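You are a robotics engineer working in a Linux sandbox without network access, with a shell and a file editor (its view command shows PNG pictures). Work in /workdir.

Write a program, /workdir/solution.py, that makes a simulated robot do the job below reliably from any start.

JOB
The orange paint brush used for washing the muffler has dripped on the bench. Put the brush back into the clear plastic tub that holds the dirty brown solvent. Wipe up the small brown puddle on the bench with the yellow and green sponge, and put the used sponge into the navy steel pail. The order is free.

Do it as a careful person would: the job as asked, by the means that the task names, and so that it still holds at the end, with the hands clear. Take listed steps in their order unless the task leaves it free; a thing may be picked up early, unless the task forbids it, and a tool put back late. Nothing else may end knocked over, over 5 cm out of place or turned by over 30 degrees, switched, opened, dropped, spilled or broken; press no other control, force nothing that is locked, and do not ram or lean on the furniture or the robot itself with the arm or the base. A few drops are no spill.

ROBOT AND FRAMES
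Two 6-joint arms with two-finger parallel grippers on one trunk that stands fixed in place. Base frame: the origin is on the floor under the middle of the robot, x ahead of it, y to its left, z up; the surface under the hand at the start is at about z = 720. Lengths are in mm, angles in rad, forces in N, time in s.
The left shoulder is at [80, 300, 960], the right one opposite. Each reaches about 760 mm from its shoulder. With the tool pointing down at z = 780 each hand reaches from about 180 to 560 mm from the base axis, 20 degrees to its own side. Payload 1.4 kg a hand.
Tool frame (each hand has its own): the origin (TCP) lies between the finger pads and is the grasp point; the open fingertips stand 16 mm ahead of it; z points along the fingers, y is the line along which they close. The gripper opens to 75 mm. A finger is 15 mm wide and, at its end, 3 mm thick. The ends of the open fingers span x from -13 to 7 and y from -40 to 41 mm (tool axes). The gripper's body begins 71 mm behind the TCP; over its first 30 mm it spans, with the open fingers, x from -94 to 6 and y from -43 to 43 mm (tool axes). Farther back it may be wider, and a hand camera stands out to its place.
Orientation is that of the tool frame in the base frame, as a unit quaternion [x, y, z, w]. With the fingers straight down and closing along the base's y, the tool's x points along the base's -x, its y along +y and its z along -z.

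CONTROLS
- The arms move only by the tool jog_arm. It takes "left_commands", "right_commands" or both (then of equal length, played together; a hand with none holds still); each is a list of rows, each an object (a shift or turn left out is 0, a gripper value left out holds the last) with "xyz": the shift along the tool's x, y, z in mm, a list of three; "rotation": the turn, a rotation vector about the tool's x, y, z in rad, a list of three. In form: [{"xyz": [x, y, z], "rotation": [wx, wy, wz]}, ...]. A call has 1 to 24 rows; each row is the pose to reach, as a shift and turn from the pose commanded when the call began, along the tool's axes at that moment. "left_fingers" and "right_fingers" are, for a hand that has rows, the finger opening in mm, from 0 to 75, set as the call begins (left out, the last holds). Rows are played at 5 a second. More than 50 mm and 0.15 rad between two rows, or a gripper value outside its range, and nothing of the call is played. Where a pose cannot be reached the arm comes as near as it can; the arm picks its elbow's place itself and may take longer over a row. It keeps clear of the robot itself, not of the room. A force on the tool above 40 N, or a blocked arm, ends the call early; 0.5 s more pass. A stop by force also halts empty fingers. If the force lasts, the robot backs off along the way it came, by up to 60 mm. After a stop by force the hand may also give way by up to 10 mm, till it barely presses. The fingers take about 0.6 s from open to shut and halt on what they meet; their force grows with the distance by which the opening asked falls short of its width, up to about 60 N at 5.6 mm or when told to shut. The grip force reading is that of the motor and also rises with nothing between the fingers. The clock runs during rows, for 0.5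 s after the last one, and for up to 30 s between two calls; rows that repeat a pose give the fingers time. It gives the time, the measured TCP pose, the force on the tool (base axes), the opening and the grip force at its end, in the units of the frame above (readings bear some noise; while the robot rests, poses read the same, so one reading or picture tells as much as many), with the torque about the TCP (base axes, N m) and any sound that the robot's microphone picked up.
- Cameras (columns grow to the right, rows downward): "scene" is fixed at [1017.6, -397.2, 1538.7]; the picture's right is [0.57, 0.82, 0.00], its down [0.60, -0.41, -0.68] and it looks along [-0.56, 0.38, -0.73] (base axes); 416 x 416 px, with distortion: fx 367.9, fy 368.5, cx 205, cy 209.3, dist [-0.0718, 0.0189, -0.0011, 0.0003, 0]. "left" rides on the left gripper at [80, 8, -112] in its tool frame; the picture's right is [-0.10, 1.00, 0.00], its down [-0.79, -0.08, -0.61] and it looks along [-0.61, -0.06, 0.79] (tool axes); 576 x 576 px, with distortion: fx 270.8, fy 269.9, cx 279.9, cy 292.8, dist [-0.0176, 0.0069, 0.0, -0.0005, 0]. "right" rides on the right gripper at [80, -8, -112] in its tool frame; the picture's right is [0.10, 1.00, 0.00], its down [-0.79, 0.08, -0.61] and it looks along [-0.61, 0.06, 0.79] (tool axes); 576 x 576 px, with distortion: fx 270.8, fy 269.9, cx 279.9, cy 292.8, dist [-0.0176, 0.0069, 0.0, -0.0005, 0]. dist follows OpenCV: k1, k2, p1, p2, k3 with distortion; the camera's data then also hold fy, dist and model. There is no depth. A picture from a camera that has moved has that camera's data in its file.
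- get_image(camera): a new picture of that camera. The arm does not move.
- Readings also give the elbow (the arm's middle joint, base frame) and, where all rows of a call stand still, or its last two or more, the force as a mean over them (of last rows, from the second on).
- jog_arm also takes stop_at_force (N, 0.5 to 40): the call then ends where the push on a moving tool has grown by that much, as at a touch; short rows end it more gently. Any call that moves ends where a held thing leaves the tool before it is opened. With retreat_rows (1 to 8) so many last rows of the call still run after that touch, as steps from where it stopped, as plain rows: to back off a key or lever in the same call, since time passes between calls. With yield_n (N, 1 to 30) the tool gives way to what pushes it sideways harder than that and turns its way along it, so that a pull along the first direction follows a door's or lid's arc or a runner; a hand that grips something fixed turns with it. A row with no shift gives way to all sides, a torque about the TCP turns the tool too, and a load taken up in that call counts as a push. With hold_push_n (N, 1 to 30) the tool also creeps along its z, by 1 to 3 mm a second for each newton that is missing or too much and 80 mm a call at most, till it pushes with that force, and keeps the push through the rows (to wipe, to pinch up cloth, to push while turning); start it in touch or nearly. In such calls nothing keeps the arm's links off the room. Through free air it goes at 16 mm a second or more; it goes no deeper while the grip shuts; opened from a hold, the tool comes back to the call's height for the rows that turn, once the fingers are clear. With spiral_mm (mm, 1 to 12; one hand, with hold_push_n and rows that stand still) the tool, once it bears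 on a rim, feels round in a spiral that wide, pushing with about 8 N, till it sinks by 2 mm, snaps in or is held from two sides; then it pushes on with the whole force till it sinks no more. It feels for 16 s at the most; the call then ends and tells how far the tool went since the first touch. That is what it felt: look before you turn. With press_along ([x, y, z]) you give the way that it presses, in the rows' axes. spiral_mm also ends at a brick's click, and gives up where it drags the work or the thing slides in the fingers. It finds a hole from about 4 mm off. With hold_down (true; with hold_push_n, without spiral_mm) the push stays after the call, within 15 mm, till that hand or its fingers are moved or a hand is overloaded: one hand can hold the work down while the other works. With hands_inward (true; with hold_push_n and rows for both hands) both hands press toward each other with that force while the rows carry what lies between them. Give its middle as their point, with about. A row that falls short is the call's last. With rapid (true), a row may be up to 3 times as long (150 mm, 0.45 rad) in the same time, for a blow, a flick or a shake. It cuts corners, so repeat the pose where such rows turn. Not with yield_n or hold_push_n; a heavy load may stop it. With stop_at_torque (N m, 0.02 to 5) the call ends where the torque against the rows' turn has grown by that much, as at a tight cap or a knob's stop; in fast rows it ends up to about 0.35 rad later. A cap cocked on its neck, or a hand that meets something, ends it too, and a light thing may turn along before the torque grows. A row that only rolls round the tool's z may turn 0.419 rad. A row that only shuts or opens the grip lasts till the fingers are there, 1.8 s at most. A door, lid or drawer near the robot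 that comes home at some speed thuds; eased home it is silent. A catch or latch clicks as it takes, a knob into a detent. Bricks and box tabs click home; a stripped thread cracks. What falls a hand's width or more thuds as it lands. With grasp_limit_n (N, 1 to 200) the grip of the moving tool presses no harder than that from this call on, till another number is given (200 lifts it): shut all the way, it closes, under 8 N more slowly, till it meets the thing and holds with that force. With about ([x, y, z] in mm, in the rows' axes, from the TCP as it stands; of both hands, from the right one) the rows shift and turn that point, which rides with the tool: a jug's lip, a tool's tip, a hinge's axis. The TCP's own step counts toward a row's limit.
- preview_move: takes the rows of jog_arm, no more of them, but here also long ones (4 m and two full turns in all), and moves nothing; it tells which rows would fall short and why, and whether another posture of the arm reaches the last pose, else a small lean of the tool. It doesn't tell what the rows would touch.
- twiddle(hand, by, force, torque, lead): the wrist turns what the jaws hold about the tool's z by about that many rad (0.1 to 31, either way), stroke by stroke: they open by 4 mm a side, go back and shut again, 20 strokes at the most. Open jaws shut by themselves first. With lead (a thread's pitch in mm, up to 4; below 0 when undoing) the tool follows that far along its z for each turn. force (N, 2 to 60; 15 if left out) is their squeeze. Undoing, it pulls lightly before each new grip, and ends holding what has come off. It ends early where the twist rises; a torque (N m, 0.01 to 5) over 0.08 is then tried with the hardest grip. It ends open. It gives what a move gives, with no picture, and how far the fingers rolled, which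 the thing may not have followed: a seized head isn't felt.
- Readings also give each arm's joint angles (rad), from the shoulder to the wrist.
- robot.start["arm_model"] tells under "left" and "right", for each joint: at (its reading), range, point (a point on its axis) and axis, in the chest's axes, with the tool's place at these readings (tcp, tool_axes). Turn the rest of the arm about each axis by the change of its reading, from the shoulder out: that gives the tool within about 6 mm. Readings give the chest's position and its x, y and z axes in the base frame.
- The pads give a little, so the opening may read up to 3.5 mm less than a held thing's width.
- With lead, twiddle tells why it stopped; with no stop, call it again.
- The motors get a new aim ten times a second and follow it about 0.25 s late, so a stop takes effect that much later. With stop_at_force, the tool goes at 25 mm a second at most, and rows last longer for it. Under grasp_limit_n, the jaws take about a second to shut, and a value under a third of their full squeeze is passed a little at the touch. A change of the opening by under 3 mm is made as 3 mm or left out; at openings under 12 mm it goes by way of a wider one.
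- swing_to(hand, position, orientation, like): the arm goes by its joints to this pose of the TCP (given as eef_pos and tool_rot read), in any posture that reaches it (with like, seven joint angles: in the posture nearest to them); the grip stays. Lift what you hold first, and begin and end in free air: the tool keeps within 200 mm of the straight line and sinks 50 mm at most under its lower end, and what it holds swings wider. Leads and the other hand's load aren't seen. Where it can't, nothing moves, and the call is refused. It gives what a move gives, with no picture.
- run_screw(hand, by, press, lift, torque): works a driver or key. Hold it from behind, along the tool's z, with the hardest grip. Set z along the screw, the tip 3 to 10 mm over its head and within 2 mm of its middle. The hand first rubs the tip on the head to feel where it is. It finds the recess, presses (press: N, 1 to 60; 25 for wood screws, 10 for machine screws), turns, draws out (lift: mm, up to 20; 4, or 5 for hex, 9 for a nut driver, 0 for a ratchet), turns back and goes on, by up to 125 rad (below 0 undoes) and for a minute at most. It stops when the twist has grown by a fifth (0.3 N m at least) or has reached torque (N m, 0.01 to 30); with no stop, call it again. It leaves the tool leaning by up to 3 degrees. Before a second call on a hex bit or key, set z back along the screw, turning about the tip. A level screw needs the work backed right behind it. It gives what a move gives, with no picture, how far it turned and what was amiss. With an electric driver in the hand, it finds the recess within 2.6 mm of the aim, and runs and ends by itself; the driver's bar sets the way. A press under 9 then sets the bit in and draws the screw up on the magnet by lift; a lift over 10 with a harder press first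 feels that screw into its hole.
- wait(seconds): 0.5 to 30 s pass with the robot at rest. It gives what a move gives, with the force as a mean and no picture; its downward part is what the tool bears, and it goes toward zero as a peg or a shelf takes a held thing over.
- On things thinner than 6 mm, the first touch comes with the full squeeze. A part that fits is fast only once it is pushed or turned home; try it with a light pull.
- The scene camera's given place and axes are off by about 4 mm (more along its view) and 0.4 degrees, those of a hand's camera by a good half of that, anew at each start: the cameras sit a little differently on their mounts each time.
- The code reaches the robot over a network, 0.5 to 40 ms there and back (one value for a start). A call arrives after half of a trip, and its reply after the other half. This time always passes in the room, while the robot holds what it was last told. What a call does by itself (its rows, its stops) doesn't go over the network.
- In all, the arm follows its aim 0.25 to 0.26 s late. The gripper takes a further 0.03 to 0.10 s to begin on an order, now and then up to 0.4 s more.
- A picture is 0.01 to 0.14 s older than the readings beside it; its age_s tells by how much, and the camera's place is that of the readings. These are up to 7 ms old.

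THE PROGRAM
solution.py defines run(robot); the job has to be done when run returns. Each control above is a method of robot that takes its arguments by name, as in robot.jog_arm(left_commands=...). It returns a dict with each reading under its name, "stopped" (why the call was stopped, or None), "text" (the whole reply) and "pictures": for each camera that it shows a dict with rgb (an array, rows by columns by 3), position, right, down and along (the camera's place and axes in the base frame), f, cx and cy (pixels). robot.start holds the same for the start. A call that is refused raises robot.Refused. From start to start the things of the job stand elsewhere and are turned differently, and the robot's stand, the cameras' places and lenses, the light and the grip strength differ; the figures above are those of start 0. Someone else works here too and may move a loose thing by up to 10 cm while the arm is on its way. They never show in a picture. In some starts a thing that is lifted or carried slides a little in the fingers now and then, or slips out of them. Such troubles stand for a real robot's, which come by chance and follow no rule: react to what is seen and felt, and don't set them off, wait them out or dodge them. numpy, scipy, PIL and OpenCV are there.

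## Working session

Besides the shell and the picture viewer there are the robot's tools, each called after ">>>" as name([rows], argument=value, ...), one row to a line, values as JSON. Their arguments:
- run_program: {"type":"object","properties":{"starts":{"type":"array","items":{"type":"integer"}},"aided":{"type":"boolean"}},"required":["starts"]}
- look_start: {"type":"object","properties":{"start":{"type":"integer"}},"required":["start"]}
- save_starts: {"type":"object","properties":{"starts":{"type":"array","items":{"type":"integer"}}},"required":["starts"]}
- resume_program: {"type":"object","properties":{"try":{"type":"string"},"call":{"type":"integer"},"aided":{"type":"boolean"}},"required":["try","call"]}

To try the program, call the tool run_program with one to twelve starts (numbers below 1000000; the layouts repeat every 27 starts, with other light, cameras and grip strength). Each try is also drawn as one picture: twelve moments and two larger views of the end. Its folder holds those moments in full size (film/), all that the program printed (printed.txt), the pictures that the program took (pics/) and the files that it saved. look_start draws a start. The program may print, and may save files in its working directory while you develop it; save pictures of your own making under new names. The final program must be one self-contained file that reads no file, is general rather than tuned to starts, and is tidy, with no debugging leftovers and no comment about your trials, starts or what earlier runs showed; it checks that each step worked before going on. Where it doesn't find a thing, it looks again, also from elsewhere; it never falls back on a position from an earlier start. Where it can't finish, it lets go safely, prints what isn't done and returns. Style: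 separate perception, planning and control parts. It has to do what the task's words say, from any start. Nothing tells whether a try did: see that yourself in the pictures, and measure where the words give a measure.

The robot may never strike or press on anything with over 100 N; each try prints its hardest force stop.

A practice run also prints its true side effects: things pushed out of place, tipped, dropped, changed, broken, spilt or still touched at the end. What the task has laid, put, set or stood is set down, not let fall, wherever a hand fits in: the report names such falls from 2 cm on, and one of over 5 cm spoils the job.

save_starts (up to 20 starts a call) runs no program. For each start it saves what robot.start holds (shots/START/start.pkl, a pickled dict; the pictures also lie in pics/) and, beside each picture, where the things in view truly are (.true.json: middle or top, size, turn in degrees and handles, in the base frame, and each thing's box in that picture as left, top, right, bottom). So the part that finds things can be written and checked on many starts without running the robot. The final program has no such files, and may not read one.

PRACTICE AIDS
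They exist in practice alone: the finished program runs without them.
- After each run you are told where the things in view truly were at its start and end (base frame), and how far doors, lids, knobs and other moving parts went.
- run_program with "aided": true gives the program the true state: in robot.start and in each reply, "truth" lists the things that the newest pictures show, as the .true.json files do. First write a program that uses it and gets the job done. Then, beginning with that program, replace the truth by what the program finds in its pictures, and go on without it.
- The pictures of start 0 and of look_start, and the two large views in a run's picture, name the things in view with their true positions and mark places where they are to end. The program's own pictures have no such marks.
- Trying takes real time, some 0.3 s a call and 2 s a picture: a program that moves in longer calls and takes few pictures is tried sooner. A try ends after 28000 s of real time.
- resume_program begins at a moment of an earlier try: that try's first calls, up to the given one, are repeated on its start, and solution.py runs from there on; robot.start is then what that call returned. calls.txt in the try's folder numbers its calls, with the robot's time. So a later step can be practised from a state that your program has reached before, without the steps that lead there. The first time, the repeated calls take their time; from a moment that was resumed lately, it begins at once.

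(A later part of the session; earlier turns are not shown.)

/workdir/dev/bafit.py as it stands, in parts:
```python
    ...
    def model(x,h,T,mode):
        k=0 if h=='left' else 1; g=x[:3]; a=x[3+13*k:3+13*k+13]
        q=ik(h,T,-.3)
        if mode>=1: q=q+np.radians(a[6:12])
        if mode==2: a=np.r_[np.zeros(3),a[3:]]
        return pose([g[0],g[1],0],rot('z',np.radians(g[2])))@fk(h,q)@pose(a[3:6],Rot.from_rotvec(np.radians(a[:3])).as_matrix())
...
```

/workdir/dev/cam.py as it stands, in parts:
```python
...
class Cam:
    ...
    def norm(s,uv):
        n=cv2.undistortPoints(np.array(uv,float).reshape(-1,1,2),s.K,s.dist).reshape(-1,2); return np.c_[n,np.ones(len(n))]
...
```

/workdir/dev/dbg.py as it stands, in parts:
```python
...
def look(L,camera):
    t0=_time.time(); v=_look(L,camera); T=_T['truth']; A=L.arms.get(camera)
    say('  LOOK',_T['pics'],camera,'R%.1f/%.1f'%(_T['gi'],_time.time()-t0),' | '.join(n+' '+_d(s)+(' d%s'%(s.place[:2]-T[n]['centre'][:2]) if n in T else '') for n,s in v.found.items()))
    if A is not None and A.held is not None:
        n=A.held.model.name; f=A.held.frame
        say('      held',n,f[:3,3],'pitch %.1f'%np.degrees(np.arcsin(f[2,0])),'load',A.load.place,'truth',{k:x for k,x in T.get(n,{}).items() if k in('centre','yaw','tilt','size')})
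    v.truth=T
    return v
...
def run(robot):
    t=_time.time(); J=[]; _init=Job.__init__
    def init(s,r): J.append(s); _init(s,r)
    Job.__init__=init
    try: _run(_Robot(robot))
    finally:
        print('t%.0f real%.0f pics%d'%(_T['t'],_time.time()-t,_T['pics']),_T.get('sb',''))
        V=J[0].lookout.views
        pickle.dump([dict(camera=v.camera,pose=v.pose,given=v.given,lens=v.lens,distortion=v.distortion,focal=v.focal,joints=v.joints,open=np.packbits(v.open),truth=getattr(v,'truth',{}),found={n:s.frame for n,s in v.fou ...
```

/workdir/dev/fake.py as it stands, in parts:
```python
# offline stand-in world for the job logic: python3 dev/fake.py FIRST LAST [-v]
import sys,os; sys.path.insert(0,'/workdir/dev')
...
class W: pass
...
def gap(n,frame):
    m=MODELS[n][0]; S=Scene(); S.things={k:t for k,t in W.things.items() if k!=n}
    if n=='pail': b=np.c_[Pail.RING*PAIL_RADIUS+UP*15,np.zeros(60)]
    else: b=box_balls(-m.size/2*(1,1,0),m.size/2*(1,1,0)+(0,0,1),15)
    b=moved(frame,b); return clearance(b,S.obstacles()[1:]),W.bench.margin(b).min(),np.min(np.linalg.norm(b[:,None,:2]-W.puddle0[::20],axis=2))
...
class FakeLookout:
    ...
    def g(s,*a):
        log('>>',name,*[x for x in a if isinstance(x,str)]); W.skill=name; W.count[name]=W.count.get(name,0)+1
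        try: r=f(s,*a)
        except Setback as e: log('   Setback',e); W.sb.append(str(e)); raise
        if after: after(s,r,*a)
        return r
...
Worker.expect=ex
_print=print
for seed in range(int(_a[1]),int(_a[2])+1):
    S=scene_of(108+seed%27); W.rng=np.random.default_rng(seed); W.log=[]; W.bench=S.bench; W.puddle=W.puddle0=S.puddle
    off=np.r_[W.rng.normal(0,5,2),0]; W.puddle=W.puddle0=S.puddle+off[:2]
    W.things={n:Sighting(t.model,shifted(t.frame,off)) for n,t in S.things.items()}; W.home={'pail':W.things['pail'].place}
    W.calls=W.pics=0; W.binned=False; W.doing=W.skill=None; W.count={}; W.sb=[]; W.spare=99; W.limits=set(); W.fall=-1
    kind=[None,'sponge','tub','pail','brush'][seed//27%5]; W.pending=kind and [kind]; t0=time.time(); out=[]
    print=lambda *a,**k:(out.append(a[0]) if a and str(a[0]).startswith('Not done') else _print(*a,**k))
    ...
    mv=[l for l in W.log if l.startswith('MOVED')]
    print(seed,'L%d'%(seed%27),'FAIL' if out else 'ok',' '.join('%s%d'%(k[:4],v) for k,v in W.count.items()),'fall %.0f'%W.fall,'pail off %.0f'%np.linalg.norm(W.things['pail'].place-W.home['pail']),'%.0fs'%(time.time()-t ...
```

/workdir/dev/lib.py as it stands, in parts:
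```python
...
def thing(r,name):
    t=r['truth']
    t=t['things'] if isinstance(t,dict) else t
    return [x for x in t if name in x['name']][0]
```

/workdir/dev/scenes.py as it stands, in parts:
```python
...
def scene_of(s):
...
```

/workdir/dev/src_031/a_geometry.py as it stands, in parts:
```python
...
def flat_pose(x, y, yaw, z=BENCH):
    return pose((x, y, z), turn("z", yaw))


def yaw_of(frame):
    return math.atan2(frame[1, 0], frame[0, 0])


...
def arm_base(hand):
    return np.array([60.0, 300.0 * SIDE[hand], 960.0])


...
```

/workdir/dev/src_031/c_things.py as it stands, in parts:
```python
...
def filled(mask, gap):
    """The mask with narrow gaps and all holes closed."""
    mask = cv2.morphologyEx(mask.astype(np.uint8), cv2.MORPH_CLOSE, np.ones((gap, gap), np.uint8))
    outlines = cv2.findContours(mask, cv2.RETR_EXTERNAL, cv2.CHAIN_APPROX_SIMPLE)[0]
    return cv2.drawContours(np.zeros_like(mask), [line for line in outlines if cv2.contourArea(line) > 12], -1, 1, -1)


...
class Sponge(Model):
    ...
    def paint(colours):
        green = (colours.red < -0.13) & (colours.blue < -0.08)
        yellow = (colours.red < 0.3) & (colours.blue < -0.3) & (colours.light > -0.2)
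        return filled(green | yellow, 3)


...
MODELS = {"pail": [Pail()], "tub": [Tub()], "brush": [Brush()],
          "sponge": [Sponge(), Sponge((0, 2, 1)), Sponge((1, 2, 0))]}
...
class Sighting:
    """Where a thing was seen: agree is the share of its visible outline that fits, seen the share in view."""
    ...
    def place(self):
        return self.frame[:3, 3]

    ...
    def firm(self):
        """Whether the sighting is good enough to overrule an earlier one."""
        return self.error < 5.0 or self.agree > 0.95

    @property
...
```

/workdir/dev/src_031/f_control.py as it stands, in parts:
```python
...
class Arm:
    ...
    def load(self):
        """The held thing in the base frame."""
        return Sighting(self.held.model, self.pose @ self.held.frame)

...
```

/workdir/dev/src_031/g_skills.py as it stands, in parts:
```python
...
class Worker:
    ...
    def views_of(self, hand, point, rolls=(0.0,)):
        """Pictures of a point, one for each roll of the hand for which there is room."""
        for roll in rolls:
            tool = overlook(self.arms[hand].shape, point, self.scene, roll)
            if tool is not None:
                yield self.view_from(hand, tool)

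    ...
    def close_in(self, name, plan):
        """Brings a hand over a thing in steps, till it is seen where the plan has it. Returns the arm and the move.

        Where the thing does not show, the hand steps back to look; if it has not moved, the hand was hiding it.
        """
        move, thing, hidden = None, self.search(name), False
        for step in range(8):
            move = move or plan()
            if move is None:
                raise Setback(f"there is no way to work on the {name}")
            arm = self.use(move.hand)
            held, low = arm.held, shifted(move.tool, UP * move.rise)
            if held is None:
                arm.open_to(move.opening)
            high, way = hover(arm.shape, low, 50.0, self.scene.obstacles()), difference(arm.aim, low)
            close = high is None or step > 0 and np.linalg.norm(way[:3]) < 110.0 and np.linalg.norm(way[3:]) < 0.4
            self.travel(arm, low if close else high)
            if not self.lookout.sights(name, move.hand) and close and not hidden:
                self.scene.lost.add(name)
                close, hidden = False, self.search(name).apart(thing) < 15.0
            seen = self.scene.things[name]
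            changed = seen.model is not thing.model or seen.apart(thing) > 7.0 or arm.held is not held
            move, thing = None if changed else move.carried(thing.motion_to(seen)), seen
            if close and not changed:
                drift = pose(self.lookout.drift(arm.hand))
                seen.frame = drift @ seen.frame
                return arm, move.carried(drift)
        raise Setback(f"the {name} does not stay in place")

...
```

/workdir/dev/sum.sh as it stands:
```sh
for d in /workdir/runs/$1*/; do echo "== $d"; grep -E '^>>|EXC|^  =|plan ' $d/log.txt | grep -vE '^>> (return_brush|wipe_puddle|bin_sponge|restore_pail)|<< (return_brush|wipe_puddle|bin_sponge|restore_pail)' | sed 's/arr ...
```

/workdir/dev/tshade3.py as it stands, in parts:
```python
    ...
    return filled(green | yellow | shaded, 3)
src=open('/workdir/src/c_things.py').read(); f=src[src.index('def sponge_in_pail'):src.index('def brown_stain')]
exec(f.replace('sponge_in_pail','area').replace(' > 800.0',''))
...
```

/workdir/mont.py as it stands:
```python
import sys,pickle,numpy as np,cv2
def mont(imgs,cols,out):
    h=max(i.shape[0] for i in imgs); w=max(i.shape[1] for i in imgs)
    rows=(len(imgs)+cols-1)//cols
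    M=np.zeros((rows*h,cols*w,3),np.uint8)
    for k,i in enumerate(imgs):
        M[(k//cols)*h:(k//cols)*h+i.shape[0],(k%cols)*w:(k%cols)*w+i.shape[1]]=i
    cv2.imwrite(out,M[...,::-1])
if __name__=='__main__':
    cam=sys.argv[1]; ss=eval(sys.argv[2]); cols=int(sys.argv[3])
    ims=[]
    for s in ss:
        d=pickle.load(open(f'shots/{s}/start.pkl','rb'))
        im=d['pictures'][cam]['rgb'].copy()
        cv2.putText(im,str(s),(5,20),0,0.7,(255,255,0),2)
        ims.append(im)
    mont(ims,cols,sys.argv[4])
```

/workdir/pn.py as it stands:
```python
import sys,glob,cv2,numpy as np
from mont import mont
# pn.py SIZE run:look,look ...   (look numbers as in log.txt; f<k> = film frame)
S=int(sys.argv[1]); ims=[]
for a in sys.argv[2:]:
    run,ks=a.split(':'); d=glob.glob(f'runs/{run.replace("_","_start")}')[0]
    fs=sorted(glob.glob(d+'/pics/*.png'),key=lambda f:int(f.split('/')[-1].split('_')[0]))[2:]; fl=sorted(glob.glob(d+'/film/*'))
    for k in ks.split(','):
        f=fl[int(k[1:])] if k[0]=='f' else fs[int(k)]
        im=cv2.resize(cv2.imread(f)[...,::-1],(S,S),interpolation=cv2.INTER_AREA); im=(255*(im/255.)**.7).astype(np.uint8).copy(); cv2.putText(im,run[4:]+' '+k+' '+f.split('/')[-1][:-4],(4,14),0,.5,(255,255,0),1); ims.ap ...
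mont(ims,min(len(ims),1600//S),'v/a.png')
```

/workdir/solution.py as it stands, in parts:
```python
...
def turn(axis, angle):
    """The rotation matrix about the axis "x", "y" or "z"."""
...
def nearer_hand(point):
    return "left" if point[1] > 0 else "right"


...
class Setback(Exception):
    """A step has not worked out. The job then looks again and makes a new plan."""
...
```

```bash
cd /workdir; python3 - <<'EOF'
p='src/c_things.py'; s=open(p).read()
s=s.replace('''        return filled(green | yellow, 3)
''','''        shaded = (colours.red < 0.06) & (colours.blue < -0.4) & (colours.light > -0.9)
        return filled(green | yellow | shaded, 3)
''')
s=s.replace('''        """Whether the sighting is good enough to overrule an earlier one."""
        return self.error < 5.0 or self.agree > 0.95
''','''        """Whether the sighting is good enough to overrule an earlier one; an unusual posture needs a close look."""
        if self.model is not MODELS[self.model.name][0]:
            return self.error < 3.5
        return self.error < 5.0 or self.agree > 0.95
''')
open(p,'w').write(s)
p='src/g_skills.py'; s=open(p).read()
s=s.replace('''            if move is None:
                raise Setback(f"there is no way to work on the {name}")
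''','''            if move is None:
                list(self.views_of(nearer_hand(thing.place), thing.place, (0.5, -0.5)))
                raise Setback(f"there is no way to work on the {name}")
''')
s=s.replace('''        Where the thing does not show, the hand steps back to look; if it has not moved, the hand was hiding it.
''','''        Where the thing does not show, the hand steps back to look; if it has not moved, the hand was hiding it.
        Where there is no plan, the thing may have been seen wrongly, so it gets a closer look before the next turn.
''')
open(p,'w').write(s)
EOF
./build.sh a-h dev/dbg.py; python3 -c "import ast;ast.parse(open('solution.py').read())"; sed -i "s/_T.get('sb','')/sorted({x:_T.get('sb',[]).count(x) for x in _T.get('sb',[])}.items()) or ''/" dev/dbg.py; ./build.sh a-h dev/dbg.py; grep -n "real%" solution.py; dev/sum.sh 033_start10809 3000; dev/sum.sh 033_start10811 3000;  grep -E 'haul|ease' runs/033_start10815/log.txt | tail -3 | cut -c1-150
```

```text
2279:        print('t%.0f real%.0f pics%d'%(_T['t'],_time.time()-t,_T['pics']),sorted({x:_T.get('sb',[]).count(x) for x in _T.get('sb',[])}.items()) or '')
== /workdir/runs/033_start10809/
>> survey t0; = find_puddle 1727, [483.4, 34.5], [ 90., 102.];>> take brush t24; plan brush right, [ 383.3, -315.3, 737. ], lean 0, cost 0.0; plan brush right, [ 446.9, -322.4, 737. ], lean 0, cost 0.0; = drift [-1. -1.1];>> lay t58;>> take brush t83; plan brush left, [381.6, -47.6, 736.7], lean 5, cost 0.5; = drift [ 0.7 -1.2];>> lean_brush t106; plan tub left, [393.9, 239.5, 778.1], lean 15, cost 0.0; = drift [0.8 1.8]; = find_anyhow [401.7 224.7 763. ] y-67 a0.99 s1.00 e2.9, pitch -19, None;>> take sponge t131; plan sponge right, [601.8, 54.2, 740.2], lean 45, cost 4.5; = drift [-0.5 0.8]; = wiping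 1727 share 1.00 [96, 64, 64];>> wipe t152; = puddle_remains 0;>> lay t213;>> move_pail t237; plan pail right, [ 527.1, -204.5, 855.2], lean 25, cost 0.0; = drift [-0.3 -2.1];>> take sponge t260; plan sponge right, [402.3, -21.2, 751. ], lean 0, cost 0.0; = drift [-0.7 0.9];>> lower_sponge t278; plan pail right, [ 499.6, -212.4, 924. ], lean 9, cost 7.4; = drift [-0.4 -1.9]; = sponge_in_pail True;>> move_pail t314; plan pail right, [ 402.3, -233.4, 807.4], lean 30, cost 0.0; = drift [-1.7 -0.6];>> clear_hands t331;

== /workdir/runs/033_start10811/
>> survey t0; = find_puddle 1795, [424. , 35.9], [ 90., 104.];>> take brush t24; plan brush right, [ 324.8, -146.3, 737. ], lean 0, cost 0.0;<< take EXC Setback the pail has moved;>> take brush t29; plan brush right, [ 326. , -143.7, 737.3], lean 10, cost 1.0; = drift [-0.8 0. ];>> lay t42;>> take brush t63; plan brush left, [353. , 11.8, 736.7], lean 5, cost 0.5; = drift [-0.5 0.9];>> lean_brush t85; plan tub left, [373.7, 161. , 777.6], lean 15, cost 0.0; = drift [-0.9 0.3]; = find_anyhow [388.7 166.5 764.2] y24 a0.95 s1.00 e2.9, pitch -18, None;>> take sponge t108; plan sponge left, [571.8, 85.7, 745. ], lean 20, cost 2.3; = drift [1.3 0.9]; = wiping 1795 share 1.00 [80, 72, 56, 64];>> wipe t124; = puddle_remains 0;>> lay t212;>> take sponge t234; plan sponge right, [320.5, -16.5, 751.2], lean 5, cost 0.5; = drift [-0.9 1.3];>> lower_sponge t257; plan pail right, [ 441.9, -147.3, 926.5], lean 8, cost 5.6; = drift [-0.4 -0.5]; = sponge_in_pail True;>> clear_hands t296;

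    r t220.8 move_pail>ease>nudge>slide n5 R2.7 pos [ 486.8 -168.4  844.9] err [-0.8 -0.3  2.9] F [-4.4, -1.4, 0.3] w 30.2 g 0.0  
    r t305.3 g>move_pail>haul>slide n30 R11.6 pos [ 605.5 -129.5  807.8] err [-5.1  0.9  4.9] F [-1.0, -0.4, 1.1] w 74.8 g 0.2  
    r t306.5 move_pail>ease>nudge>slide n3 R1.9 pos [ 592.3 -133.7  791.9] err [ -4.9   0.6 -11. ] F [6.7, 2.5, -2.0] w 74.8 g 0.1  
```

>>> run_program(starts=[10803,10818,10820,10822,10824,10825,13501,13503,13504,13510,13513,13514])

```text
start 10803: the program ran to its end; ended at 316 s after 206 calls; force stops 0; side effects: none; picture: runs/034_start10803/film.png
truly, at the start (base frame, mm): orange paint brush middle [471.0, -221.0, 726.0], turned -15.0 degrees; clear plastic tub middle [529.0, 255.0, 749.0], turned 58.0 degrees; sponge middle [657.0, 58.0, 736.0]; navy steel pail middle [746.0, -108.0, 795.0], turned -172.0 degrees; chrome heat shield middle [775.0, 235.0, 728.0], turned -76.0 degrees
truly, at the end (base frame, mm): orange paint brush middle [512.0, 269.0, 761.0], turned -32.0 degrees; clear plastic tub middle [529.0, 255.0, 749.0], turned 57.0 degrees; sponge middle [698.0, -108.0, 740.0]; navy steel pail middle [739.0, -103.0, 795.0], turned -176.0 degrees
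t316 real828 pics62

start 10818: the program ran to its end; ended at 257 s after 160 calls; force stops 0; side effects: none; picture: runs/034_start10818/film.png
truly, at the start (base frame, mm): orange paint brush middle [395.0, -214.0, 726.0], turned -47.0 degrees; clear plastic tub middle [400.0, 287.0, 749.0], turned 139.0 degrees; sponge middle [578.0, 111.0, 736.0]; navy steel pail middle [672.0, -157.0, 795.0], turned 90.0 degrees; chrome heat shield middle [675.0, 285.0, 728.0], turned -76.0 degrees; exhaust paint lid middle [675.0, 155.0, 722.0], turned -90.0 degrees; copper exhaust gasket middle [750.0, 100.0, 722.0], turned -90.0 degrees; steel parts tray middle [810.0, 295.0, 734.0], turned -88.0 degrees
truly, at the end (base frame, mm): orange paint brush middle [387.0, 269.0, 761.0], turned 50.0 degrees; clear plastic tub middle [400.0, 287.0, 749.0], turned 139.0 degrees; sponge middle [654.0, -162.0, 740.0]; navy steel pail middle [668.0, -157.0, 795.0], turned 92.0 degrees; chrome heat shield middle [675.0, 285.0, 728.0], turned -76.0 degrees; exhaust paint lid middle [675.0, 155.0, 722.0], turned -90.0 degrees
t257 real652 pics47

start 10820: the program ran to its end; ended at 287 s after 178 calls; force stops 0; side effects: none; picture: runs/034_start10820/film.png
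truly, at the start (base frame, mm): orange paint brush middle [377.0, -312.0, 726.0], turned 104.0 degrees; clear plastic tub middle [396.0, 187.0, 749.0], turned -31.0 degrees; sponge middle [591.0, 80.0, 736.0]; navy steel pail middle [686.0, -225.0, 795.0], turned -124.0 degrees; chrome heat shield middle [725.0, 185.0, 728.0], turned -76.0 degrees; exhaust paint lid middle [725.0, 55.0, 722.0], turned -90.0 degrees
truly, at the end (base frame, mm): orange paint brush middle [384.0, 175.0, 759.0], turned 62.0 degrees; clear plastic tub middle [396.0, 187.0, 749.0], turned -31.0 degrees; sponge middle [677.0, -206.0, 740.0]; navy steel pail middle [691.0, -223.0, 795.0], turned -114.0 degrees
t287 real721 pics51

start 10822: the program ran to its end; ended at 293 s after 179 calls; force stops 0; side effects: none; picture: runs/034_start10822/film.png
truly, at the start (base frame, mm): orange paint brush middle [373.0, -66.0, 726.0], turned -109.0 degrees; clear plastic tub middle [450.0, 243.0, 749.0], turned 166.0 degrees; sponge middle [618.0, 262.0, 736.0]; navy steel pail middle [674.0, -144.0, 795.0], turned -2.0 degrees; chrome heat shield middle [725.0, 285.0, 728.0], turned -76.0 degrees; exhaust paint lid middle [725.0, 155.0, 722.0], turned -90.0 degrees
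truly, at the end (base frame, mm): orange paint brush middle [444.0, 219.0, 761.0], turned 76.0 degrees; clear plastic tub middle [450.0, 243.0, 749.0], turned 166.0 degrees; sponge middle [655.0, -154.0, 740.0]; navy steel pail middle [671.0, -149.0, 795.0], turned 3.0 degrees
t293 real798 pics48

start 10824: the program ran to its end; ended at 278 s after 174 calls; force stops 0; side effects: none; picture: runs/034_start10824/film.png
truly, at the start (base frame, mm): orange paint brush middle [281.0, -92.0, 726.0], turned -91.0 degrees; clear plastic tub middle [345.0, 199.0, 749.0], turned -123.0 degrees; sponge middle [547.0, 123.0, 736.0]; navy steel pail middle [649.0, -183.0, 795.0], turned 153.0 degrees; chrome heat shield middle [675.0, 185.0, 728.0], turned -76.0 degrees; exhaust paint lid middle [675.0, 55.0, 722.0], turned -90.0 degrees
truly, at the end (base frame, mm): orange paint brush middle [336.0, 212.0, 759.0], turned -33.0 degrees; clear plastic tub middle [345.0, 199.0, 749.0], turned -123.0 degrees; sponge middle [626.0, -190.0, 740.0]; navy steel pail middle [647.0, -183.0, 795.0], turned 158.0 degrees
t278 real713 pics50

start 10825: the program ran to its end; ended at 321 s after 224 calls; force stops 0; side effects: none; picture: runs/034_start10825/film.png
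truly, at the start (base frame, mm): orange paint brush middle [401.0, -32.0, 726.0], turned -87.0 degrees; clear plastic tub middle [520.0, 303.0, 749.0], turned -31.0 degrees; sponge middle [621.0, 123.0, 736.0]; navy steel pail middle [631.0, -118.0, 795.0], turned -155.0 degrees; chrome heat shield middle [725.0, 285.0, 728.0], turned -76.0 degrees; exhaust paint lid middle [725.0, 155.0, 722.0], turned -90.0 degrees
truly, at the end (base frame, mm): orange paint brush middle [511.0, 288.0, 760.0], turned 59.0 degrees; clear plastic tub middle [520.0, 303.0, 749.0], turned -31.0 degrees; sponge middle [603.0, -124.0, 740.0]; navy steel pail middle [629.0, -124.0, 795.0], turned -151.0 degrees; chrome heat shield middle [725.0, 285.0, 728.0], turned -76.0 degrees
t321 real842 pics72 [('the left arm stopped: stopped in row 6 (left hand): the held thing lef', 1)]

start 13501: the program ran to its end; ended at 362 s after 266 calls; force stops 0; side effects: none; picture: runs/034_start13501/film.png
truly, at the start (base frame, mm): orange paint brush middle [363.0, -188.0, 726.0], turned 158.0 degrees; clear plastic tub middle [406.0, 250.0, 749.0], turned -82.0 degrees; sponge middle [578.0, 42.0, 736.0]; navy steel pail middle [609.0, -158.0, 795.0], turned 126.0 degrees; chrome heat shield middle [675.0, 235.0, 728.0], turned -76.0 degrees; exhaust paint lid middle [675.0, 105.0, 722.0], turned -90.0 degrees; steel parts tray middle [810.0, 245.0, 734.0], turned -88.0 degrees
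truly, at the end (base frame, mm): orange paint brush middle [385.0, 244.0, 761.0], turned 8.0 degrees; clear plastic tub middle [406.0, 250.0, 749.0], turned -82.0 degrees; sponge middle [590.0, -160.0, 740.0]; navy steel pail middle [607.0, -156.0, 795.0], turned 126.0 degrees; chrome heat shield middle [675.0, 235.0, 728.0], turned -76.0 degrees
t362 real924 pics93

start 13503: the program ran to its end; ended at 323 s after 211 calls; force stops 0; side effects: none; picture: runs/034_start13503/film.png
truly, at the start (base frame, mm): orange paint brush middle [471.0, -221.0, 726.0], turned -15.0 degrees; clear plastic tub middle [529.0, 255.0, 749.0], turned 58.0 degrees; sponge middle [657.0, 58.0, 736.0]; navy steel pail middle [746.0, -108.0, 795.0], turned -172.0 degrees; chrome heat shield middle [775.0, 235.0, 728.0], turned -76.0 degrees
truly, at the end (base frame, mm): orange paint brush middle [516.0, 267.0, 760.0], turned -33.0 degrees; clear plastic tub middle [529.0, 255.0, 749.0], turned 57.0 degrees; sponge middle [714.0, -95.0, 740.0]; navy steel pail middle [740.0, -102.0, 795.0], turned -176.0 degrees
t323 real861 pics64

start 13504: the program ran to its end; ended at 351 s after 207 calls; force stops 0; side effects: none; picture: runs/034_start13504/film.png
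truly, at the start (base frame, mm): orange paint brush middle [463.0, -213.0, 726.0], turned 127.0 degrees; clear plastic tub middle [511.0, 185.0, 749.0], turned 110.0 degrees; sponge middle [685.0, 56.0, 736.0]; navy steel pail middle [785.0, -157.0, 795.0], turned 175.0 degrees; chrome heat shield middle [775.0, 235.0, 728.0], turned -76.0 degrees
truly, at the end (base frame, mm): orange paint brush middle [498.0, 179.0, 759.0], turned 20.0 degrees; clear plastic tub middle [511.0, 185.0, 749.0], turned 110.0 degrees; sponge middle [752.0, -171.0, 740.0]; navy steel pail middle [772.0, -164.0, 795.0], turned -180.0 degrees
t351 real842 pics56

start 13510: the program ran to its end; ended at 366 s after 225 calls; force stops 0; side effects: none; picture: runs/034_start13510/film.png
truly, at the start (base frame, mm): orange paint brush middle [471.0, -209.0, 726.0], turned -19.0 degrees; clear plastic tub middle [487.0, 195.0, 749.0], turned 14.0 degrees; sponge middle [669.0, 197.0, 736.0]; navy steel pail middle [740.0, -135.0, 795.0], turned 163.0 degrees; chrome heat shield middle [775.0, 235.0, 728.0], turned -76.0 degrees
truly, at the end (base frame, mm): orange paint brush middle [484.0, 218.0, 761.0], turned -77.0 degrees; clear plastic tub middle [487.0, 195.0, 749.0], turned 14.0 degrees; sponge middle [713.0, -122.0, 740.0]; navy steel pail middle [734.0, -130.0, 795.0], turned 160.0 degrees
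t366 real957 pics66 [('the right hand has met something on its way down', 1)]

start 13513: the program ran to its end; ended at 317 s after 226 calls; force stops 0; side effects: none; picture: runs/034_start13513/film.png
truly, at the start (base frame, mm): orange paint brush middle [427.0, -370.0, 726.0], turned 125.0 degrees; clear plastic tub middle [482.0, 181.0, 749.0], turned -19.0 degrees; sponge middle [620.0, 121.0, 736.0]; navy steel pail middle [662.0, -205.0, 795.0], turned -20.0 degrees; chrome heat shield middle [725.0, 185.0, 728.0], turned -76.0 degrees; exhaust paint lid middle [725.0, 55.0, 722.0], turned -90.0 degrees
truly, at the end (base frame, mm): orange paint brush middle [475.0, 161.0, 761.0], turned 71.0 degrees; clear plastic tub middle [482.0, 181.0, 749.0], turned -19.0 degrees; sponge middle [638.0, -203.0, 740.0]; navy steel pail middle [656.0, -203.0, 795.0], turned -25.0 degrees
t317 real848 pics72

start 13514: the program ran to its end; ended at 337 s after 226 calls; force stops 0; side effects: none; picture: runs/034_start13514/film.png
truly, at the start (base frame, mm): orange paint brush middle [411.0, -120.0, 726.0], turned 163.0 degrees; clear plastic tub middle [535.0, 270.0, 749.0], turned -99.0 degrees; sponge middle [635.0, 114.0, 736.0]; navy steel pail middle [661.0, -108.0, 795.0], turned 76.0 degrees; chrome heat shield middle [725.0, 285.0, 728.0], turned -76.0 degrees; exhaust paint lid middle [725.0, 155.0, 722.0], turned -90.0 degrees
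truly, at the end (base frame, mm): orange paint brush middle [515.0, 275.0, 760.0], turned -9.0 degrees; clear plastic tub middle [535.0, 270.0, 749.0], turned -99.0 degrees; sponge middle [628.0, -100.0, 740.0]; navy steel pail middle [654.0, -108.0, 795.0], turned 74.0 degrees
t337 real863 pics73
```

```bash
cd /workdir; python3 pn.py 400 $(for s in 10803 10818 10820 10822 10824 10825 13501 13503 13504 13510 13513 13514; do echo 034_$s:f11; done); cp v/a.png v/b.png; grep -hE '^<< (return_brush|wipe_puddle|bin_sponge|restore_pail|clear_hands|survey) EXC' runs/0[23]*/log.txt | sed 's/row [0-9]*/row N/; s/left\b/L/; s/right/R/g' | cut -c1-120 | sort | uniq -c | sort -rn; dev/sum.sh 034_start10825 1200; awk '/>> move_pail/,/EXC/' runs/034_start13510/log.txt | head -24 | cut -c1-170
```

```text
     31 << wipe_puddle EXC Setback there is no way to work on the sponge
     29 << bin_sponge EXC Setback there is no way to work on the sponge
     16 << return_brush EXC Setback the L arm stopped: stopped in row N (left hand): the held thing left the tool; the commanded
     13 << restore_pail EXC Setback the pail has moved
      3 << bin_sponge EXC Setback the R hand has met something on its way down
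      2 << wipe_puddle EXC Setback something holds the L hand back
      2 << return_brush EXC Setback the R arm stopped: stopped in row N (R hand): the held thing L the tool; the commanded pose 
      2 << bin_sponge EXC Setback the pail has moved
      1 << wipe_puddle EXC Setback the pail has moved
      1 << wipe_puddle EXC Setback the fingers have missed the sponge
      1 << wipe_puddle EXC Setback the L arm stopped: stopped in row N (left hand): the force on the tool passed its limit at 40
      1 << wipe_puddle EXC Impasse a stain remains
      1 << return_brush EXC Setback the pail has moved
      1 << return_brush EXC Setback the R arm stopped: stopped in row N (R hand): the force on the tool passed its limit at 40 N
== /workdir/runs/034_start10825/
>> survey t0; = find_puddle 1765, [478.9, 89.6], [ 88., 102.];>> take brush t24; plan brush left, [399.2, -8. , 736.2], lean 10, cost 1.0; = drift [-1.4 -0.6];<< take EXC Setback the left arm stopped: stopped in row 6 left hand: the held thing left the tool; the commanded pose is now the measured one;>> take brush t57; plan brush left, [385.8, 0.1, 736.2], lean 10, cost 1.0; = drift [-1.1 -0.1];>> lean_brush t76; plan tub left, [493.5, 276.7, 776.3], lean 10, cost 0.0; = drift [-0.1 1.3]; = find_anyhow [500.7 297.7 763. ] y61 a0.86 s1.00 e3.1, pitch -18, None;>> take sponge t102; plan sponge left, [605.4, 137. , 744.2], lean 25, cost 2.5; = drift [0.6 0.4]; = wiping 1765 share 1.00 [96, 88, 64];>> wipe t119; = puddle_remains 0;>> lay t191;>> move_pail t212; plan pail right, [ 567. , -128.6, 855.2], lean 25, cost 0.0; = drift [0.6 0.8];>> take sponge t236; plan sponge right, [383.5, 2.1, 751. ], lean 0, cost 0.0; = drift [ 0. -0.1];>> lower_sponge t255; plan pail right, [ 490.8, -111.9, 928.3], lean 7, cost 6.3; = drift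 [-0.1 2.3]; = sponge_in_pail True;>> move_pail t297; plan pail right, [ 408.1, -184.8, 803. ], lean 50, cost 0.0; = drift [-0.7 -1.4];>> clear_hands t316;

>> move_pail t238
  plan pail ('right', array([ 698.4, -147.4,  850. ]), 'lean 50', 'cost 0.0') 0.0s
    l t242.6 use>park>travel>swing n15 R5.0 pos [323.1 337.2 924.7] err [ 3.1 -2.8 -0.3] F [3.4, -0.1, 0.9] w 74.6 g 0.0  
    r t244.0 close_in>close_in>open_to>fingers n3 R1.3 pos [ 320.  -341.   924.8] err [-0.3 -0.5 -0.4] F [1.1, 0.1, 0.2] w 30.0 g 0.1  
    r t247.7 close_in>close_in>travel>swing n16 R3.0 pos [ 700.  -150.8  953.5] err [ 1.6 -3.4  5.5] F [-5.3, -1.9, -0.6] w 30.0 g 0.1  
  LOOK 43 right R1.3/2.8 pail [ 742.7 -135.7  720. ] y131 a0.96 s1.00 e1.8
    r t249.9 close_in>close_in>travel>swing n3 R1.5 pos [ 700.5 -148.3  887.5] err [  1.8  -2.1 -10.5] F [10.6, 2.5, 0.1] w 30.0 g 0.0  
  LOOK 44 right R1.8/3.6 pail [ 742.5 -135.2  720. ] y133 a0.97 s0.85 e2.3
  = drift [-1.  -0.6]
    r t252.5 __enter__>lowered>follow>slide n5 R2.1 pos [ 694.7 -146.7  862. ] err [ -1.1  -2.5 -11. ] F [4.0, 0.3, -0.7] w 30.0 g 0.0  
    r t253.7 __enter__>lowered>follow>slide n3 R1.0 pos [ 699.9 -144.9  863.7] err [ 1.2 -1.   5.7] F [1.8, 0.4, 0.6] w 30.0 g 0.0  
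    r t255.4 __enter__>lowered>nudge>slide n6 R1.4 pos [ 698.1 -145.9  893.6] err [ -0.6  -2.1 -13.4] F [-0.6, -0.3, -1.7] w 30.0 g 0.0  
<< move_pail EXC Setback the right hand has met something on its way down
>> move_pail t255
  plan pail ('right', array([ 697.6, -146.4,  850. ]), 'lean 50', 'cost 0.0') 0.0s
    r t256.6 close_in>close_in>travel>swing n3 R1.0 pos [ 700.1 -145.9  959.4] err [ 2.5  0.5 11.5] F [0.4, 0.1, 0.7] w 30.0 g 0.0  
  LOOK 45 right R1.4/2.4 pail [ 741.8 -136.2  720. ] y131 a0.96 s0.95 e1.8
    r t258.8 close_in>close_in>travel>swing n3 R1.8 pos [ 696.7 -148.   887.7] err [ -1.2  -1.2 -10.3] F [7.3, 1.4, -1.1] w 30.0 g 0.1  
  LOOK 46 right R1.3/2.4 pail [ 743.4 -135.2  720. ] y132 a0.97 s0.86 e2.3
  = drift [-0.8 -2.3]
    r t261.4 __enter__>lowered>follow>slide n5 R2.3 pos [ 700.  -146.8  876.9] err [0.2 0.1 4. ] F [2.6, 1.6, 1.6] w 30.0 g 0.1  
    r t263.0 __enter__>lowered>follow>slide n5 R1.3 pos [ 700.1 -146.6  857. ] err [ 1.6  1.6 10.9] F [5.0, 1.4, 1.6] w 30.0 g 0.0  
    r t269.8 g>move_pail>haul>slide n29 R10.2 pos [ 496.2 -195.9  855.8] err [12.4  3.9  9.8] F [5.0, 1.9, 0.4] w 30.0 g 0.0  
    r t270.9 move_pail>haul>nudge>slide n3 R1.7 pos [ 483.5 -199.   856.5] err [12.2  3.9 10.5] F [4.6, 2.7, -0.1] w 30.0 g 0.1  
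```

View /workdir/v/b.png

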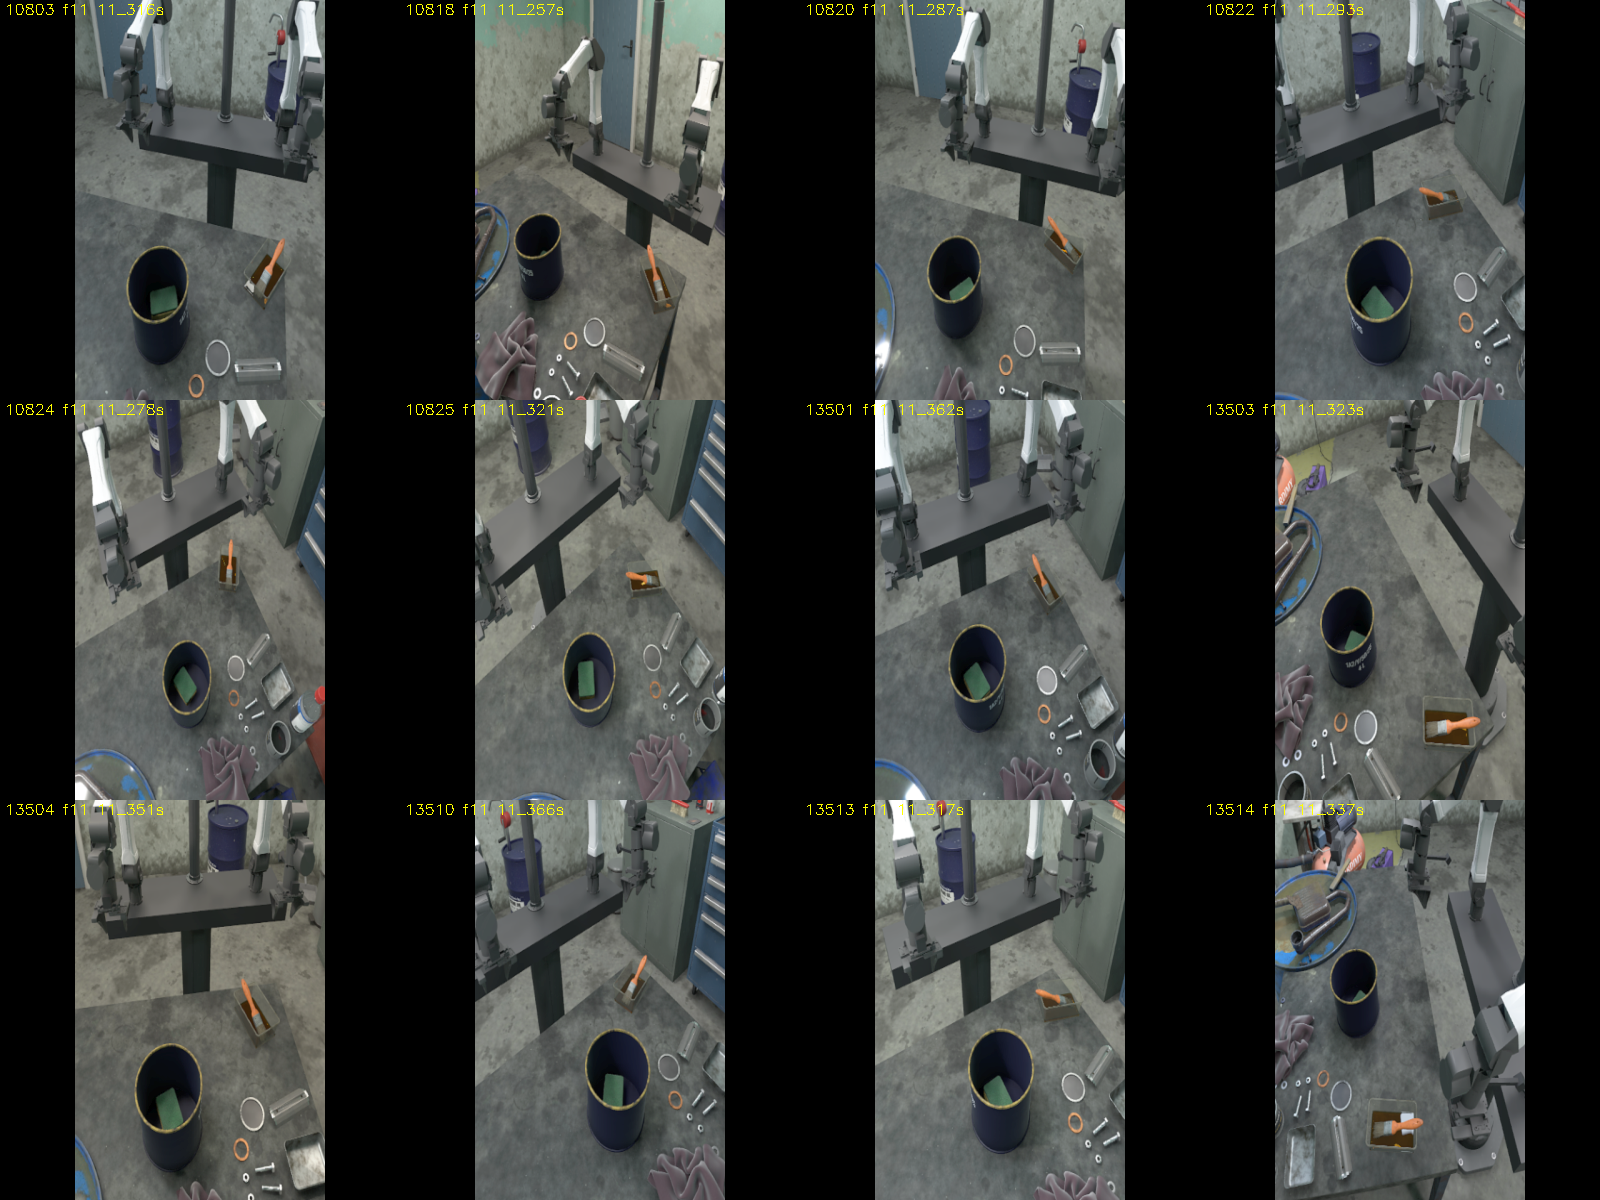

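```bash
cd /workdir; ls shots | tr '\n' ' '; cat > dev/lay.py <<'EOF'
exec(open('/workdir/dev/scenes.py').read())
import json
for L in range(27):
    S=scene_of(108+L); hs=None
    for d in glob.glob('/workdir/shots/*'):
        if int(d.split('/')[-1])%27==L:
            for f in glob.glob(d+'/**/*.true.json',recursive=True):
                J=json.load(open(f)); J=J if isinstance(J,list) else J.get('things',J)
                for t in J:
                    if 'shield' in t['name']: hs=np.array(t.get('centre',t.get('middle')))[:2]
    o=hs-(725,235) if hs is not None else np.zeros(2)
    print(L,o,*['%s %s y%4.0f'%(n[:2],S.things[n].place[:2]-o,np.degrees(yaw_of(S.things[n].frame))%(360 if n=='brush' else 180)) for n in ('brush','tub','sponge')],'pail',S.things['pail'].place[:2]-o,'pud',S.puddle.mean(0)-o)
EOF
python3 dev/lay.py
```

```text
0 1 10 11 12 13 14 15 16 17 18 19 2 20 21 22 23 24 25 26 27 28 29 3 30 31 32 33 34 35 36 37 38 39 4 5 6 7 8 9 0 [ 0. 50.] br [ 445. -206.] y 322 tu [404. 190.] y 107 sp [612. 112.] y  88 pail [ 691. -180.] pud [477.  35.]
1 [-50.   0.] br [ 404. -186.] y 158 tu [443. 253.] y   9 sp [617.  47.] y  90 pail [ 649. -155.] pud [471.  36.]
2 [0. 0.] br [ 422. -170.] y 214 tu [530. 260.] y 116 sp [662.  -1.] y 145 pail [ 635. -191.] pud [489.  35.]
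3 [50.  0.] br [ 427. -216.] y 346 tu [475. 259.] y 148 sp [607.  66.] y  11 pail [697. -98.] pud [482.  38.]
4 [50.  0.] br [ 420. -201.] y 128 tu [458. 196.] y  21 sp [637.  71.] y 114 pail [ 738. -146.] pud [483.  46.]
5 [0. 0.] br [ 435. -298.] y 166 tu [405. 249.] y  43 sp [625.  49.] y 124 pail [ 652. -195.] pud [495.  26.]
6 [0. 0.] br [ 387. -251.] y  46 tu [447. 242.] y 123 sp [607. 157.] y  75 pail [ 684. -106.] pud [481.  35.]
7 [-50.   0.] br [ 438. -118.] y   1 tu [513. 256.] y  76 sp [628.  56.] y 175 pail [ 682. -192.] pud [483.  31.]
8 [0. 0.] br [ 385. -196.] y 121 tu [414. 192.] y 125 sp [590.  59.] y  79 pail [ 583. -191.] pud [480.  21.]
9 [0. 0.] br [ 373. -296.] y 116 tu [406. 209.] y 112 sp [615.  65.] y  36 pail [ 592. -190.] pud [483.  35.]
10 [50.  0.] br [ 425. -209.] y 341 tu [439. 198.] y 104 sp [624. 198.] y  78 pail [ 692. -135.] pud [484.  35.]
11 [-50.   0.] br [ 381. -133.] y  66 tu [454. 175.] y  23 sp [629.  84.] y 176 pail [ 576. -156.] pud [474.  34.]
12 [ 0. 50.] br [ 426. -187.] y 253 tu [399. 210.] y  72 sp [533. 165.] y 103 pail [ 691. -133.] pud [487.  27.]
13 [  0. -50.] br [ 427. -318.] y 125 tu [477. 234.] y  71 sp [615. 175.] y 109 pail [ 660. -152.] pud [478.  36.]
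14 [ 0. 50.] br [ 418. -178.] y 162 tu [545. 212.] y 170 sp [645.  55.] y  68 pail [ 667. -167.] pud [491.  27.]
15 [50.  0.] br [ 428. -303.] y 148 tu [422. 235.] y  53 sp [573. 133.] y  95 pail [ 681. -102.] pud [482.  38.]
16 [-50.   0.] br [ 361. -134.] y 269 tu [406. 214.] y  26 sp [598. 137.] y 152 pail [ 599. -178.] pud [486.  38.]
17 [0. 0.] br [ 544. -141.] y  81 tu [386. 210.] y 176 sp [582. 142.] y  76 pail [ 700. -112.] pud [482.  38.]
18 [-50.  50.] br [ 448. -260.] y 313 tu [449. 241.] y  50 sp [629.  67.] y 114 pail [ 724. -202.] pud [483.  36.]
19 [0. 0.] br [ 387. -153.] y  37 tu [420. 190.] y 174 sp [620.  69.] y 142 pail [ 645. -176.] pud [475.  32.]
20 [  0. -50.] br [ 370. -269.] y 103 tu [393. 230.] y  58 sp [588. 122.] y 132 pail [ 681. -185.] pud [477.  27.]
21 [  0. -50.] br [ 487. -215.] y 223 tu [512. 267.] y 161 sp [623.  53.] y  76 pail [ 713. -155.] pud [479.  31.]
22 [ 0. 50.] br [ 378. -115.] y 251 tu [452. 196.] y  76 sp [621. 217.] y 179 pail [ 678. -190.] pud [485.  37.]
23 [ 50. -50.] br [ 420. -145.] y  57 tu [425. 261.] y  26 sp [624.  59.] y 101 pail [ 712. -203.] pud [477.  35.]
24 [-50. -50.] br [338. -45.] y 268 tu [407. 247.] y 146 sp [607. 166.] y  53 pail [ 705. -141.] pud [490.  28.]
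25 [ 0. 50.] br [399. -77.] y 274 tu [510. 259.] y  60 sp [615.  82.] y 147 pail [ 629. -160.] pud [477.  41.]
26 [0. 0.] br [ 377. -257.] y 117 tu [399. 263.] y 157 sp [609. 217.] y 102 pail [ 702. -121.] pud [480.  35.]
```

```bash
cd /workdir; python3 - <<'EOF'
s=open('dev/fake.py').read()
s=s.replace("""    W.calls=W.pics=0;""","""    if seed>=1000:
        o=S.puddle.mean(0)-(482,34); R=W.rng
        box={'pail':(575,740,-205,-95),'tub':(385,545,175,270),'sponge':(540,660,0,220),'brush':(340,540,-320,-50)}
        while True:
            W.things={}; good=True
            for n,b in box.items():
                f=flat_pose(R.uniform(*b[:2])+o[0],R.uniform(*b[2:])+o[1],R.uniform(0,2*np.pi),MODELS[n][0].rest); g=gap(n,f)
                if g[0]<GAP or g[1]<-15 or g[2]<PGAP or n=='sponge' and np.linalg.norm((f[:3,3]-arm_base('left'))[:2])>690: good=False; break
                W.things[n]=Sighting(MODELS[n][0],f)
            if good: break
        W.home={'pail':W.things['pail'].place}
        W.desc=' '.join('%s%s%.0f'%(n[0],t.place[:2],np.degrees(yaw_of(t.frame))) for n,t in W.things.items())
    if '-g' in _a: print(seed,[(n,np.round(gap(n,t.frame)).tolist()) for n,t in W.things.items()]); continue
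    W.calls=W.pics=0;""")
s=s.replace("kind=[None,'sponge','tub','pail','brush'][seed//27%5];","kind=[None,'sponge','tub','pail','brush'][seed//27%5] if seed<1000 else [None,'pail','brush'][seed//27%3];")
s=s.replace("W.limits or '',*out,flush=True)","W.limits or '',*out,W.desc if out and seed>=1000 else '',flush=True)")
s=s.replace("_print=print\n","_print=print\nGAP,PGAP=25,15\n")
open('dev/fake.py','w').write(s)
EOF
python3 dev/fake.py 0 26 -g
```

```text
0 [('pail', [84.0, 55.0, 158.0]), ('tub', [103.0, 5.0, 39.0]), ('brush', [82.0, 59.0, 154.0]), ('sponge', [101.0, 135.0, 66.0])]
1 [('pail', [61.0, 81.0, 117.0]), ('tub', [133.0, -73.0, 119.0]), ('brush', [65.0, -1.0, 169.0]), ('sponge', [59.0, 192.0, 73.0])]
2 [('pail', [47.0, 35.0, 124.0]), ('tub', [154.0, -39.0, 89.0]), ('brush', [45.0, 9.0, 92.0]), ('sponge', [50.0, 95.0, 86.0])]
3 [('pail', [54.0, -17.0, 122.0]), ('tub', [90.0, -27.0, 94.0]), ('brush', [120.0, 18.0, 199.0]), ('sponge', [52.0, 131.0, 43.0])]
4 [('pail', [99.0, -63.0, 182.0]), ('tub', [86.0, 37.0, 49.0]), ('brush', [180.0, 23.0, 150.0]), ('sponge', [84.0, 125.0, 79.0])]
5 [('pail', [71.0, 16.0, 127.0]), ('tub', [194.0, -66.0, 128.0]), ('brush', [69.0, -0.0, 266.0]), ('sponge', [95.0, 156.0, 53.0])]
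6 [('pail', [125.0, 71.0, 113.0]), ('tub', [48.0, -33.0, 65.0]), ('brush', [142.0, -10.0, 162.0]), ('sponge', [46.0, 108.0, 79.0])]
7 [('pail', [67.0, 103.0, 159.0]), ('tub', [82.0, -32.0, 95.0]), ('brush', [65.0, 15.0, 81.0]), ('sponge', [79.0, 199.0, 54.0])]
8 [('pail', [63.0, 124.0, 86.0]), ('tub', [77.0, -17.0, 47.0]), ('brush', [61.0, 6.0, 138.0]), ('sponge', [74.0, 205.0, 30.0])]
9 [('pail', [109.0, 148.0, 102.0]), ('tub', [115.0, -16.0, 58.0]), ('brush', [132.0, -3.0, 231.0]), ('sponge', [107.0, 192.0, 46.0])]
10 [('pail', [101.0, 26.0, 134.0]), ('tub', [80.0, 26.0, 38.0]), ('brush', [99.0, 3.0, 187.0]), ('sponge', [78.0, 70.0, 116.0])]
11 [('pail', [79.0, 153.0, 73.0]), ('tub', [54.0, 40.0, 35.0]), ('brush', [77.0, 11.0, 49.0]), ('sponge', [51.0, 203.0, 71.0])]
12 [('pail', [132.0, 72.0, 118.0]), ('tub', [39.0, -82.0, 61.0]), ('brush', [129.0, 59.0, 79.0]), ('sponge', [37.0, 65.0, 47.0])]
13 [('pail', [177.0, 80.0, 118.0]), ('tub', [46.0, 12.0, 58.0]), ('brush', [175.0, 17.0, 237.0]), ('sponge', [43.0, 111.0, 106.0])]
14 [('pail', [63.0, 75.0, 127.0]), ('tub', [39.0, 3.0, 91.0]), ('brush', [61.0, 4.0, 153.0]), ('sponge', [36.0, 131.0, 67.0])]
15 [('pail', [112.0, 64.0, 105.0]), ('tub', [77.0, -6.0, 73.0]), ('brush', [193.0, 5.0, 260.0]), ('sponge', [74.0, 132.0, 37.0])]
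16 [('pail', [131.0, 63.0, 96.0]), ('tub', [68.0, -36.0, 92.0]), ('brush', [129.0, 16.0, 99.0]), ('sponge', [65.0, 138.0, 64.0])]
17 [('pail', [41.0, 45.0, 124.0]), ('tub', [85.0, -17.0, 68.0]), ('brush', [39.0, 181.0, 52.0]), ('sponge', [83.0, 129.0, 44.0])]
18 [('pail', [139.0, -3.0, 197.0]), ('tub', [143.0, -17.0, 69.0]), ('brush', [137.0, 44.0, 188.0]), ('sponge', [141.0, 183.0, 75.0])]
19 [('pail', [93.0, 66.0, 130.0]), ('tub', [88.0, 1.0, 50.0]), ('brush', [91.0, -10.0, 69.0]), ('sponge', [85.0, 151.0, 61.0])]
20 [('pail', [172.0, 18.0, 155.0]), ('tub', [118.0, -21.0, 89.0]), ('brush', [211.0, 21.0, 185.0]), ('sponge', [116.0, 131.0, 68.0])]
21 [('pail', [53.0, 28.0, 163.0]), ('tub', [91.0, -55.0, 135.0]), ('brush', [51.0, 85.0, 136.0]), ('sponge', [75.0, 157.0, 64.0])]
22 [('pail', [200.0, 94.0, 160.0]), ('tub', [56.0, 38.0, 14.0]), ('brush', [139.0, 1.0, 46.0]), ('sponge', [54.0, 68.0, 128.0])]
23 [('pail', [134.0, -125.0, 197.0]), ('tub', [165.0, -25.0, 131.0]), ('brush', [147.0, 33.0, 49.0]), ('sponge', [132.0, 149.0, 81.0])]
24 [('pail', [178.0, 22.0, 135.0]), ('tub', [95.0, -83.0, 90.0]), ('brush', [139.0, -10.0, 96.0]), ('sponge', [93.0, 80.0, 94.0])]
25 [('pail', [97.0, 81.0, 104.0]), ('tub', [83.0, -25.0, 77.0]), ('brush', [112.0, 65.0, 36.0]), ('sponge', [81.0, 171.0, 54.0])]
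26 [('pail', [210.0, 24.0, 140.0]), ('tub', [77.0, -96.0, 103.0]), ('brush', [240.0, -4.0, 198.0]), ('sponge', [75.0, 65.0, 133.0])]
```

```bash
cd /workdir; sed -i "s/GAP,PGAP=25,15/GAP,PGAP=34,20/; s/or g\[1\]<-15 or/or n=='brush' and g[1]<-10 or/" dev/fake.py; cat > dev/fk.sh <<'EOF'
#!/bin/bash
# fk.sh FIRST LAST OUT : each seed with a time limit, two at a time
cd /workdir; seq $1 $2 | OMP_NUM_THREADS=1 xargs -P2 -I{} sh -c 'timeout 150 python3 dev/fake.py {} {} || echo {} TIMEOUT' > $3 2>&1
EOF
chmod +x dev/fk.sh; timeout 570 dev/fk.sh 1000 1080 fk/c.txt; wc -l fk/c.txt; grep -E 'FAIL|TIMEOUT' fk/c.txt | cut -c1-420
```

```text
81 fk/c.txt
1002 L3 FAIL take32 lay1 lean1 move3 fall -1 pail off 10 52s MOVED pail [ 748. -158.] [ 676. -219.] ['the pail has moved', 'there is no way to work on the sponge']  Not done: the puddle is not wiped up (there is no way to work on the sponge). Not done: the sponge is not in the pail (there is no way to work on the sponge). p[ 748. -158.]121 t[524. 197.]43 s[691.  93.]-26 b[ 459. -217.]-4
```

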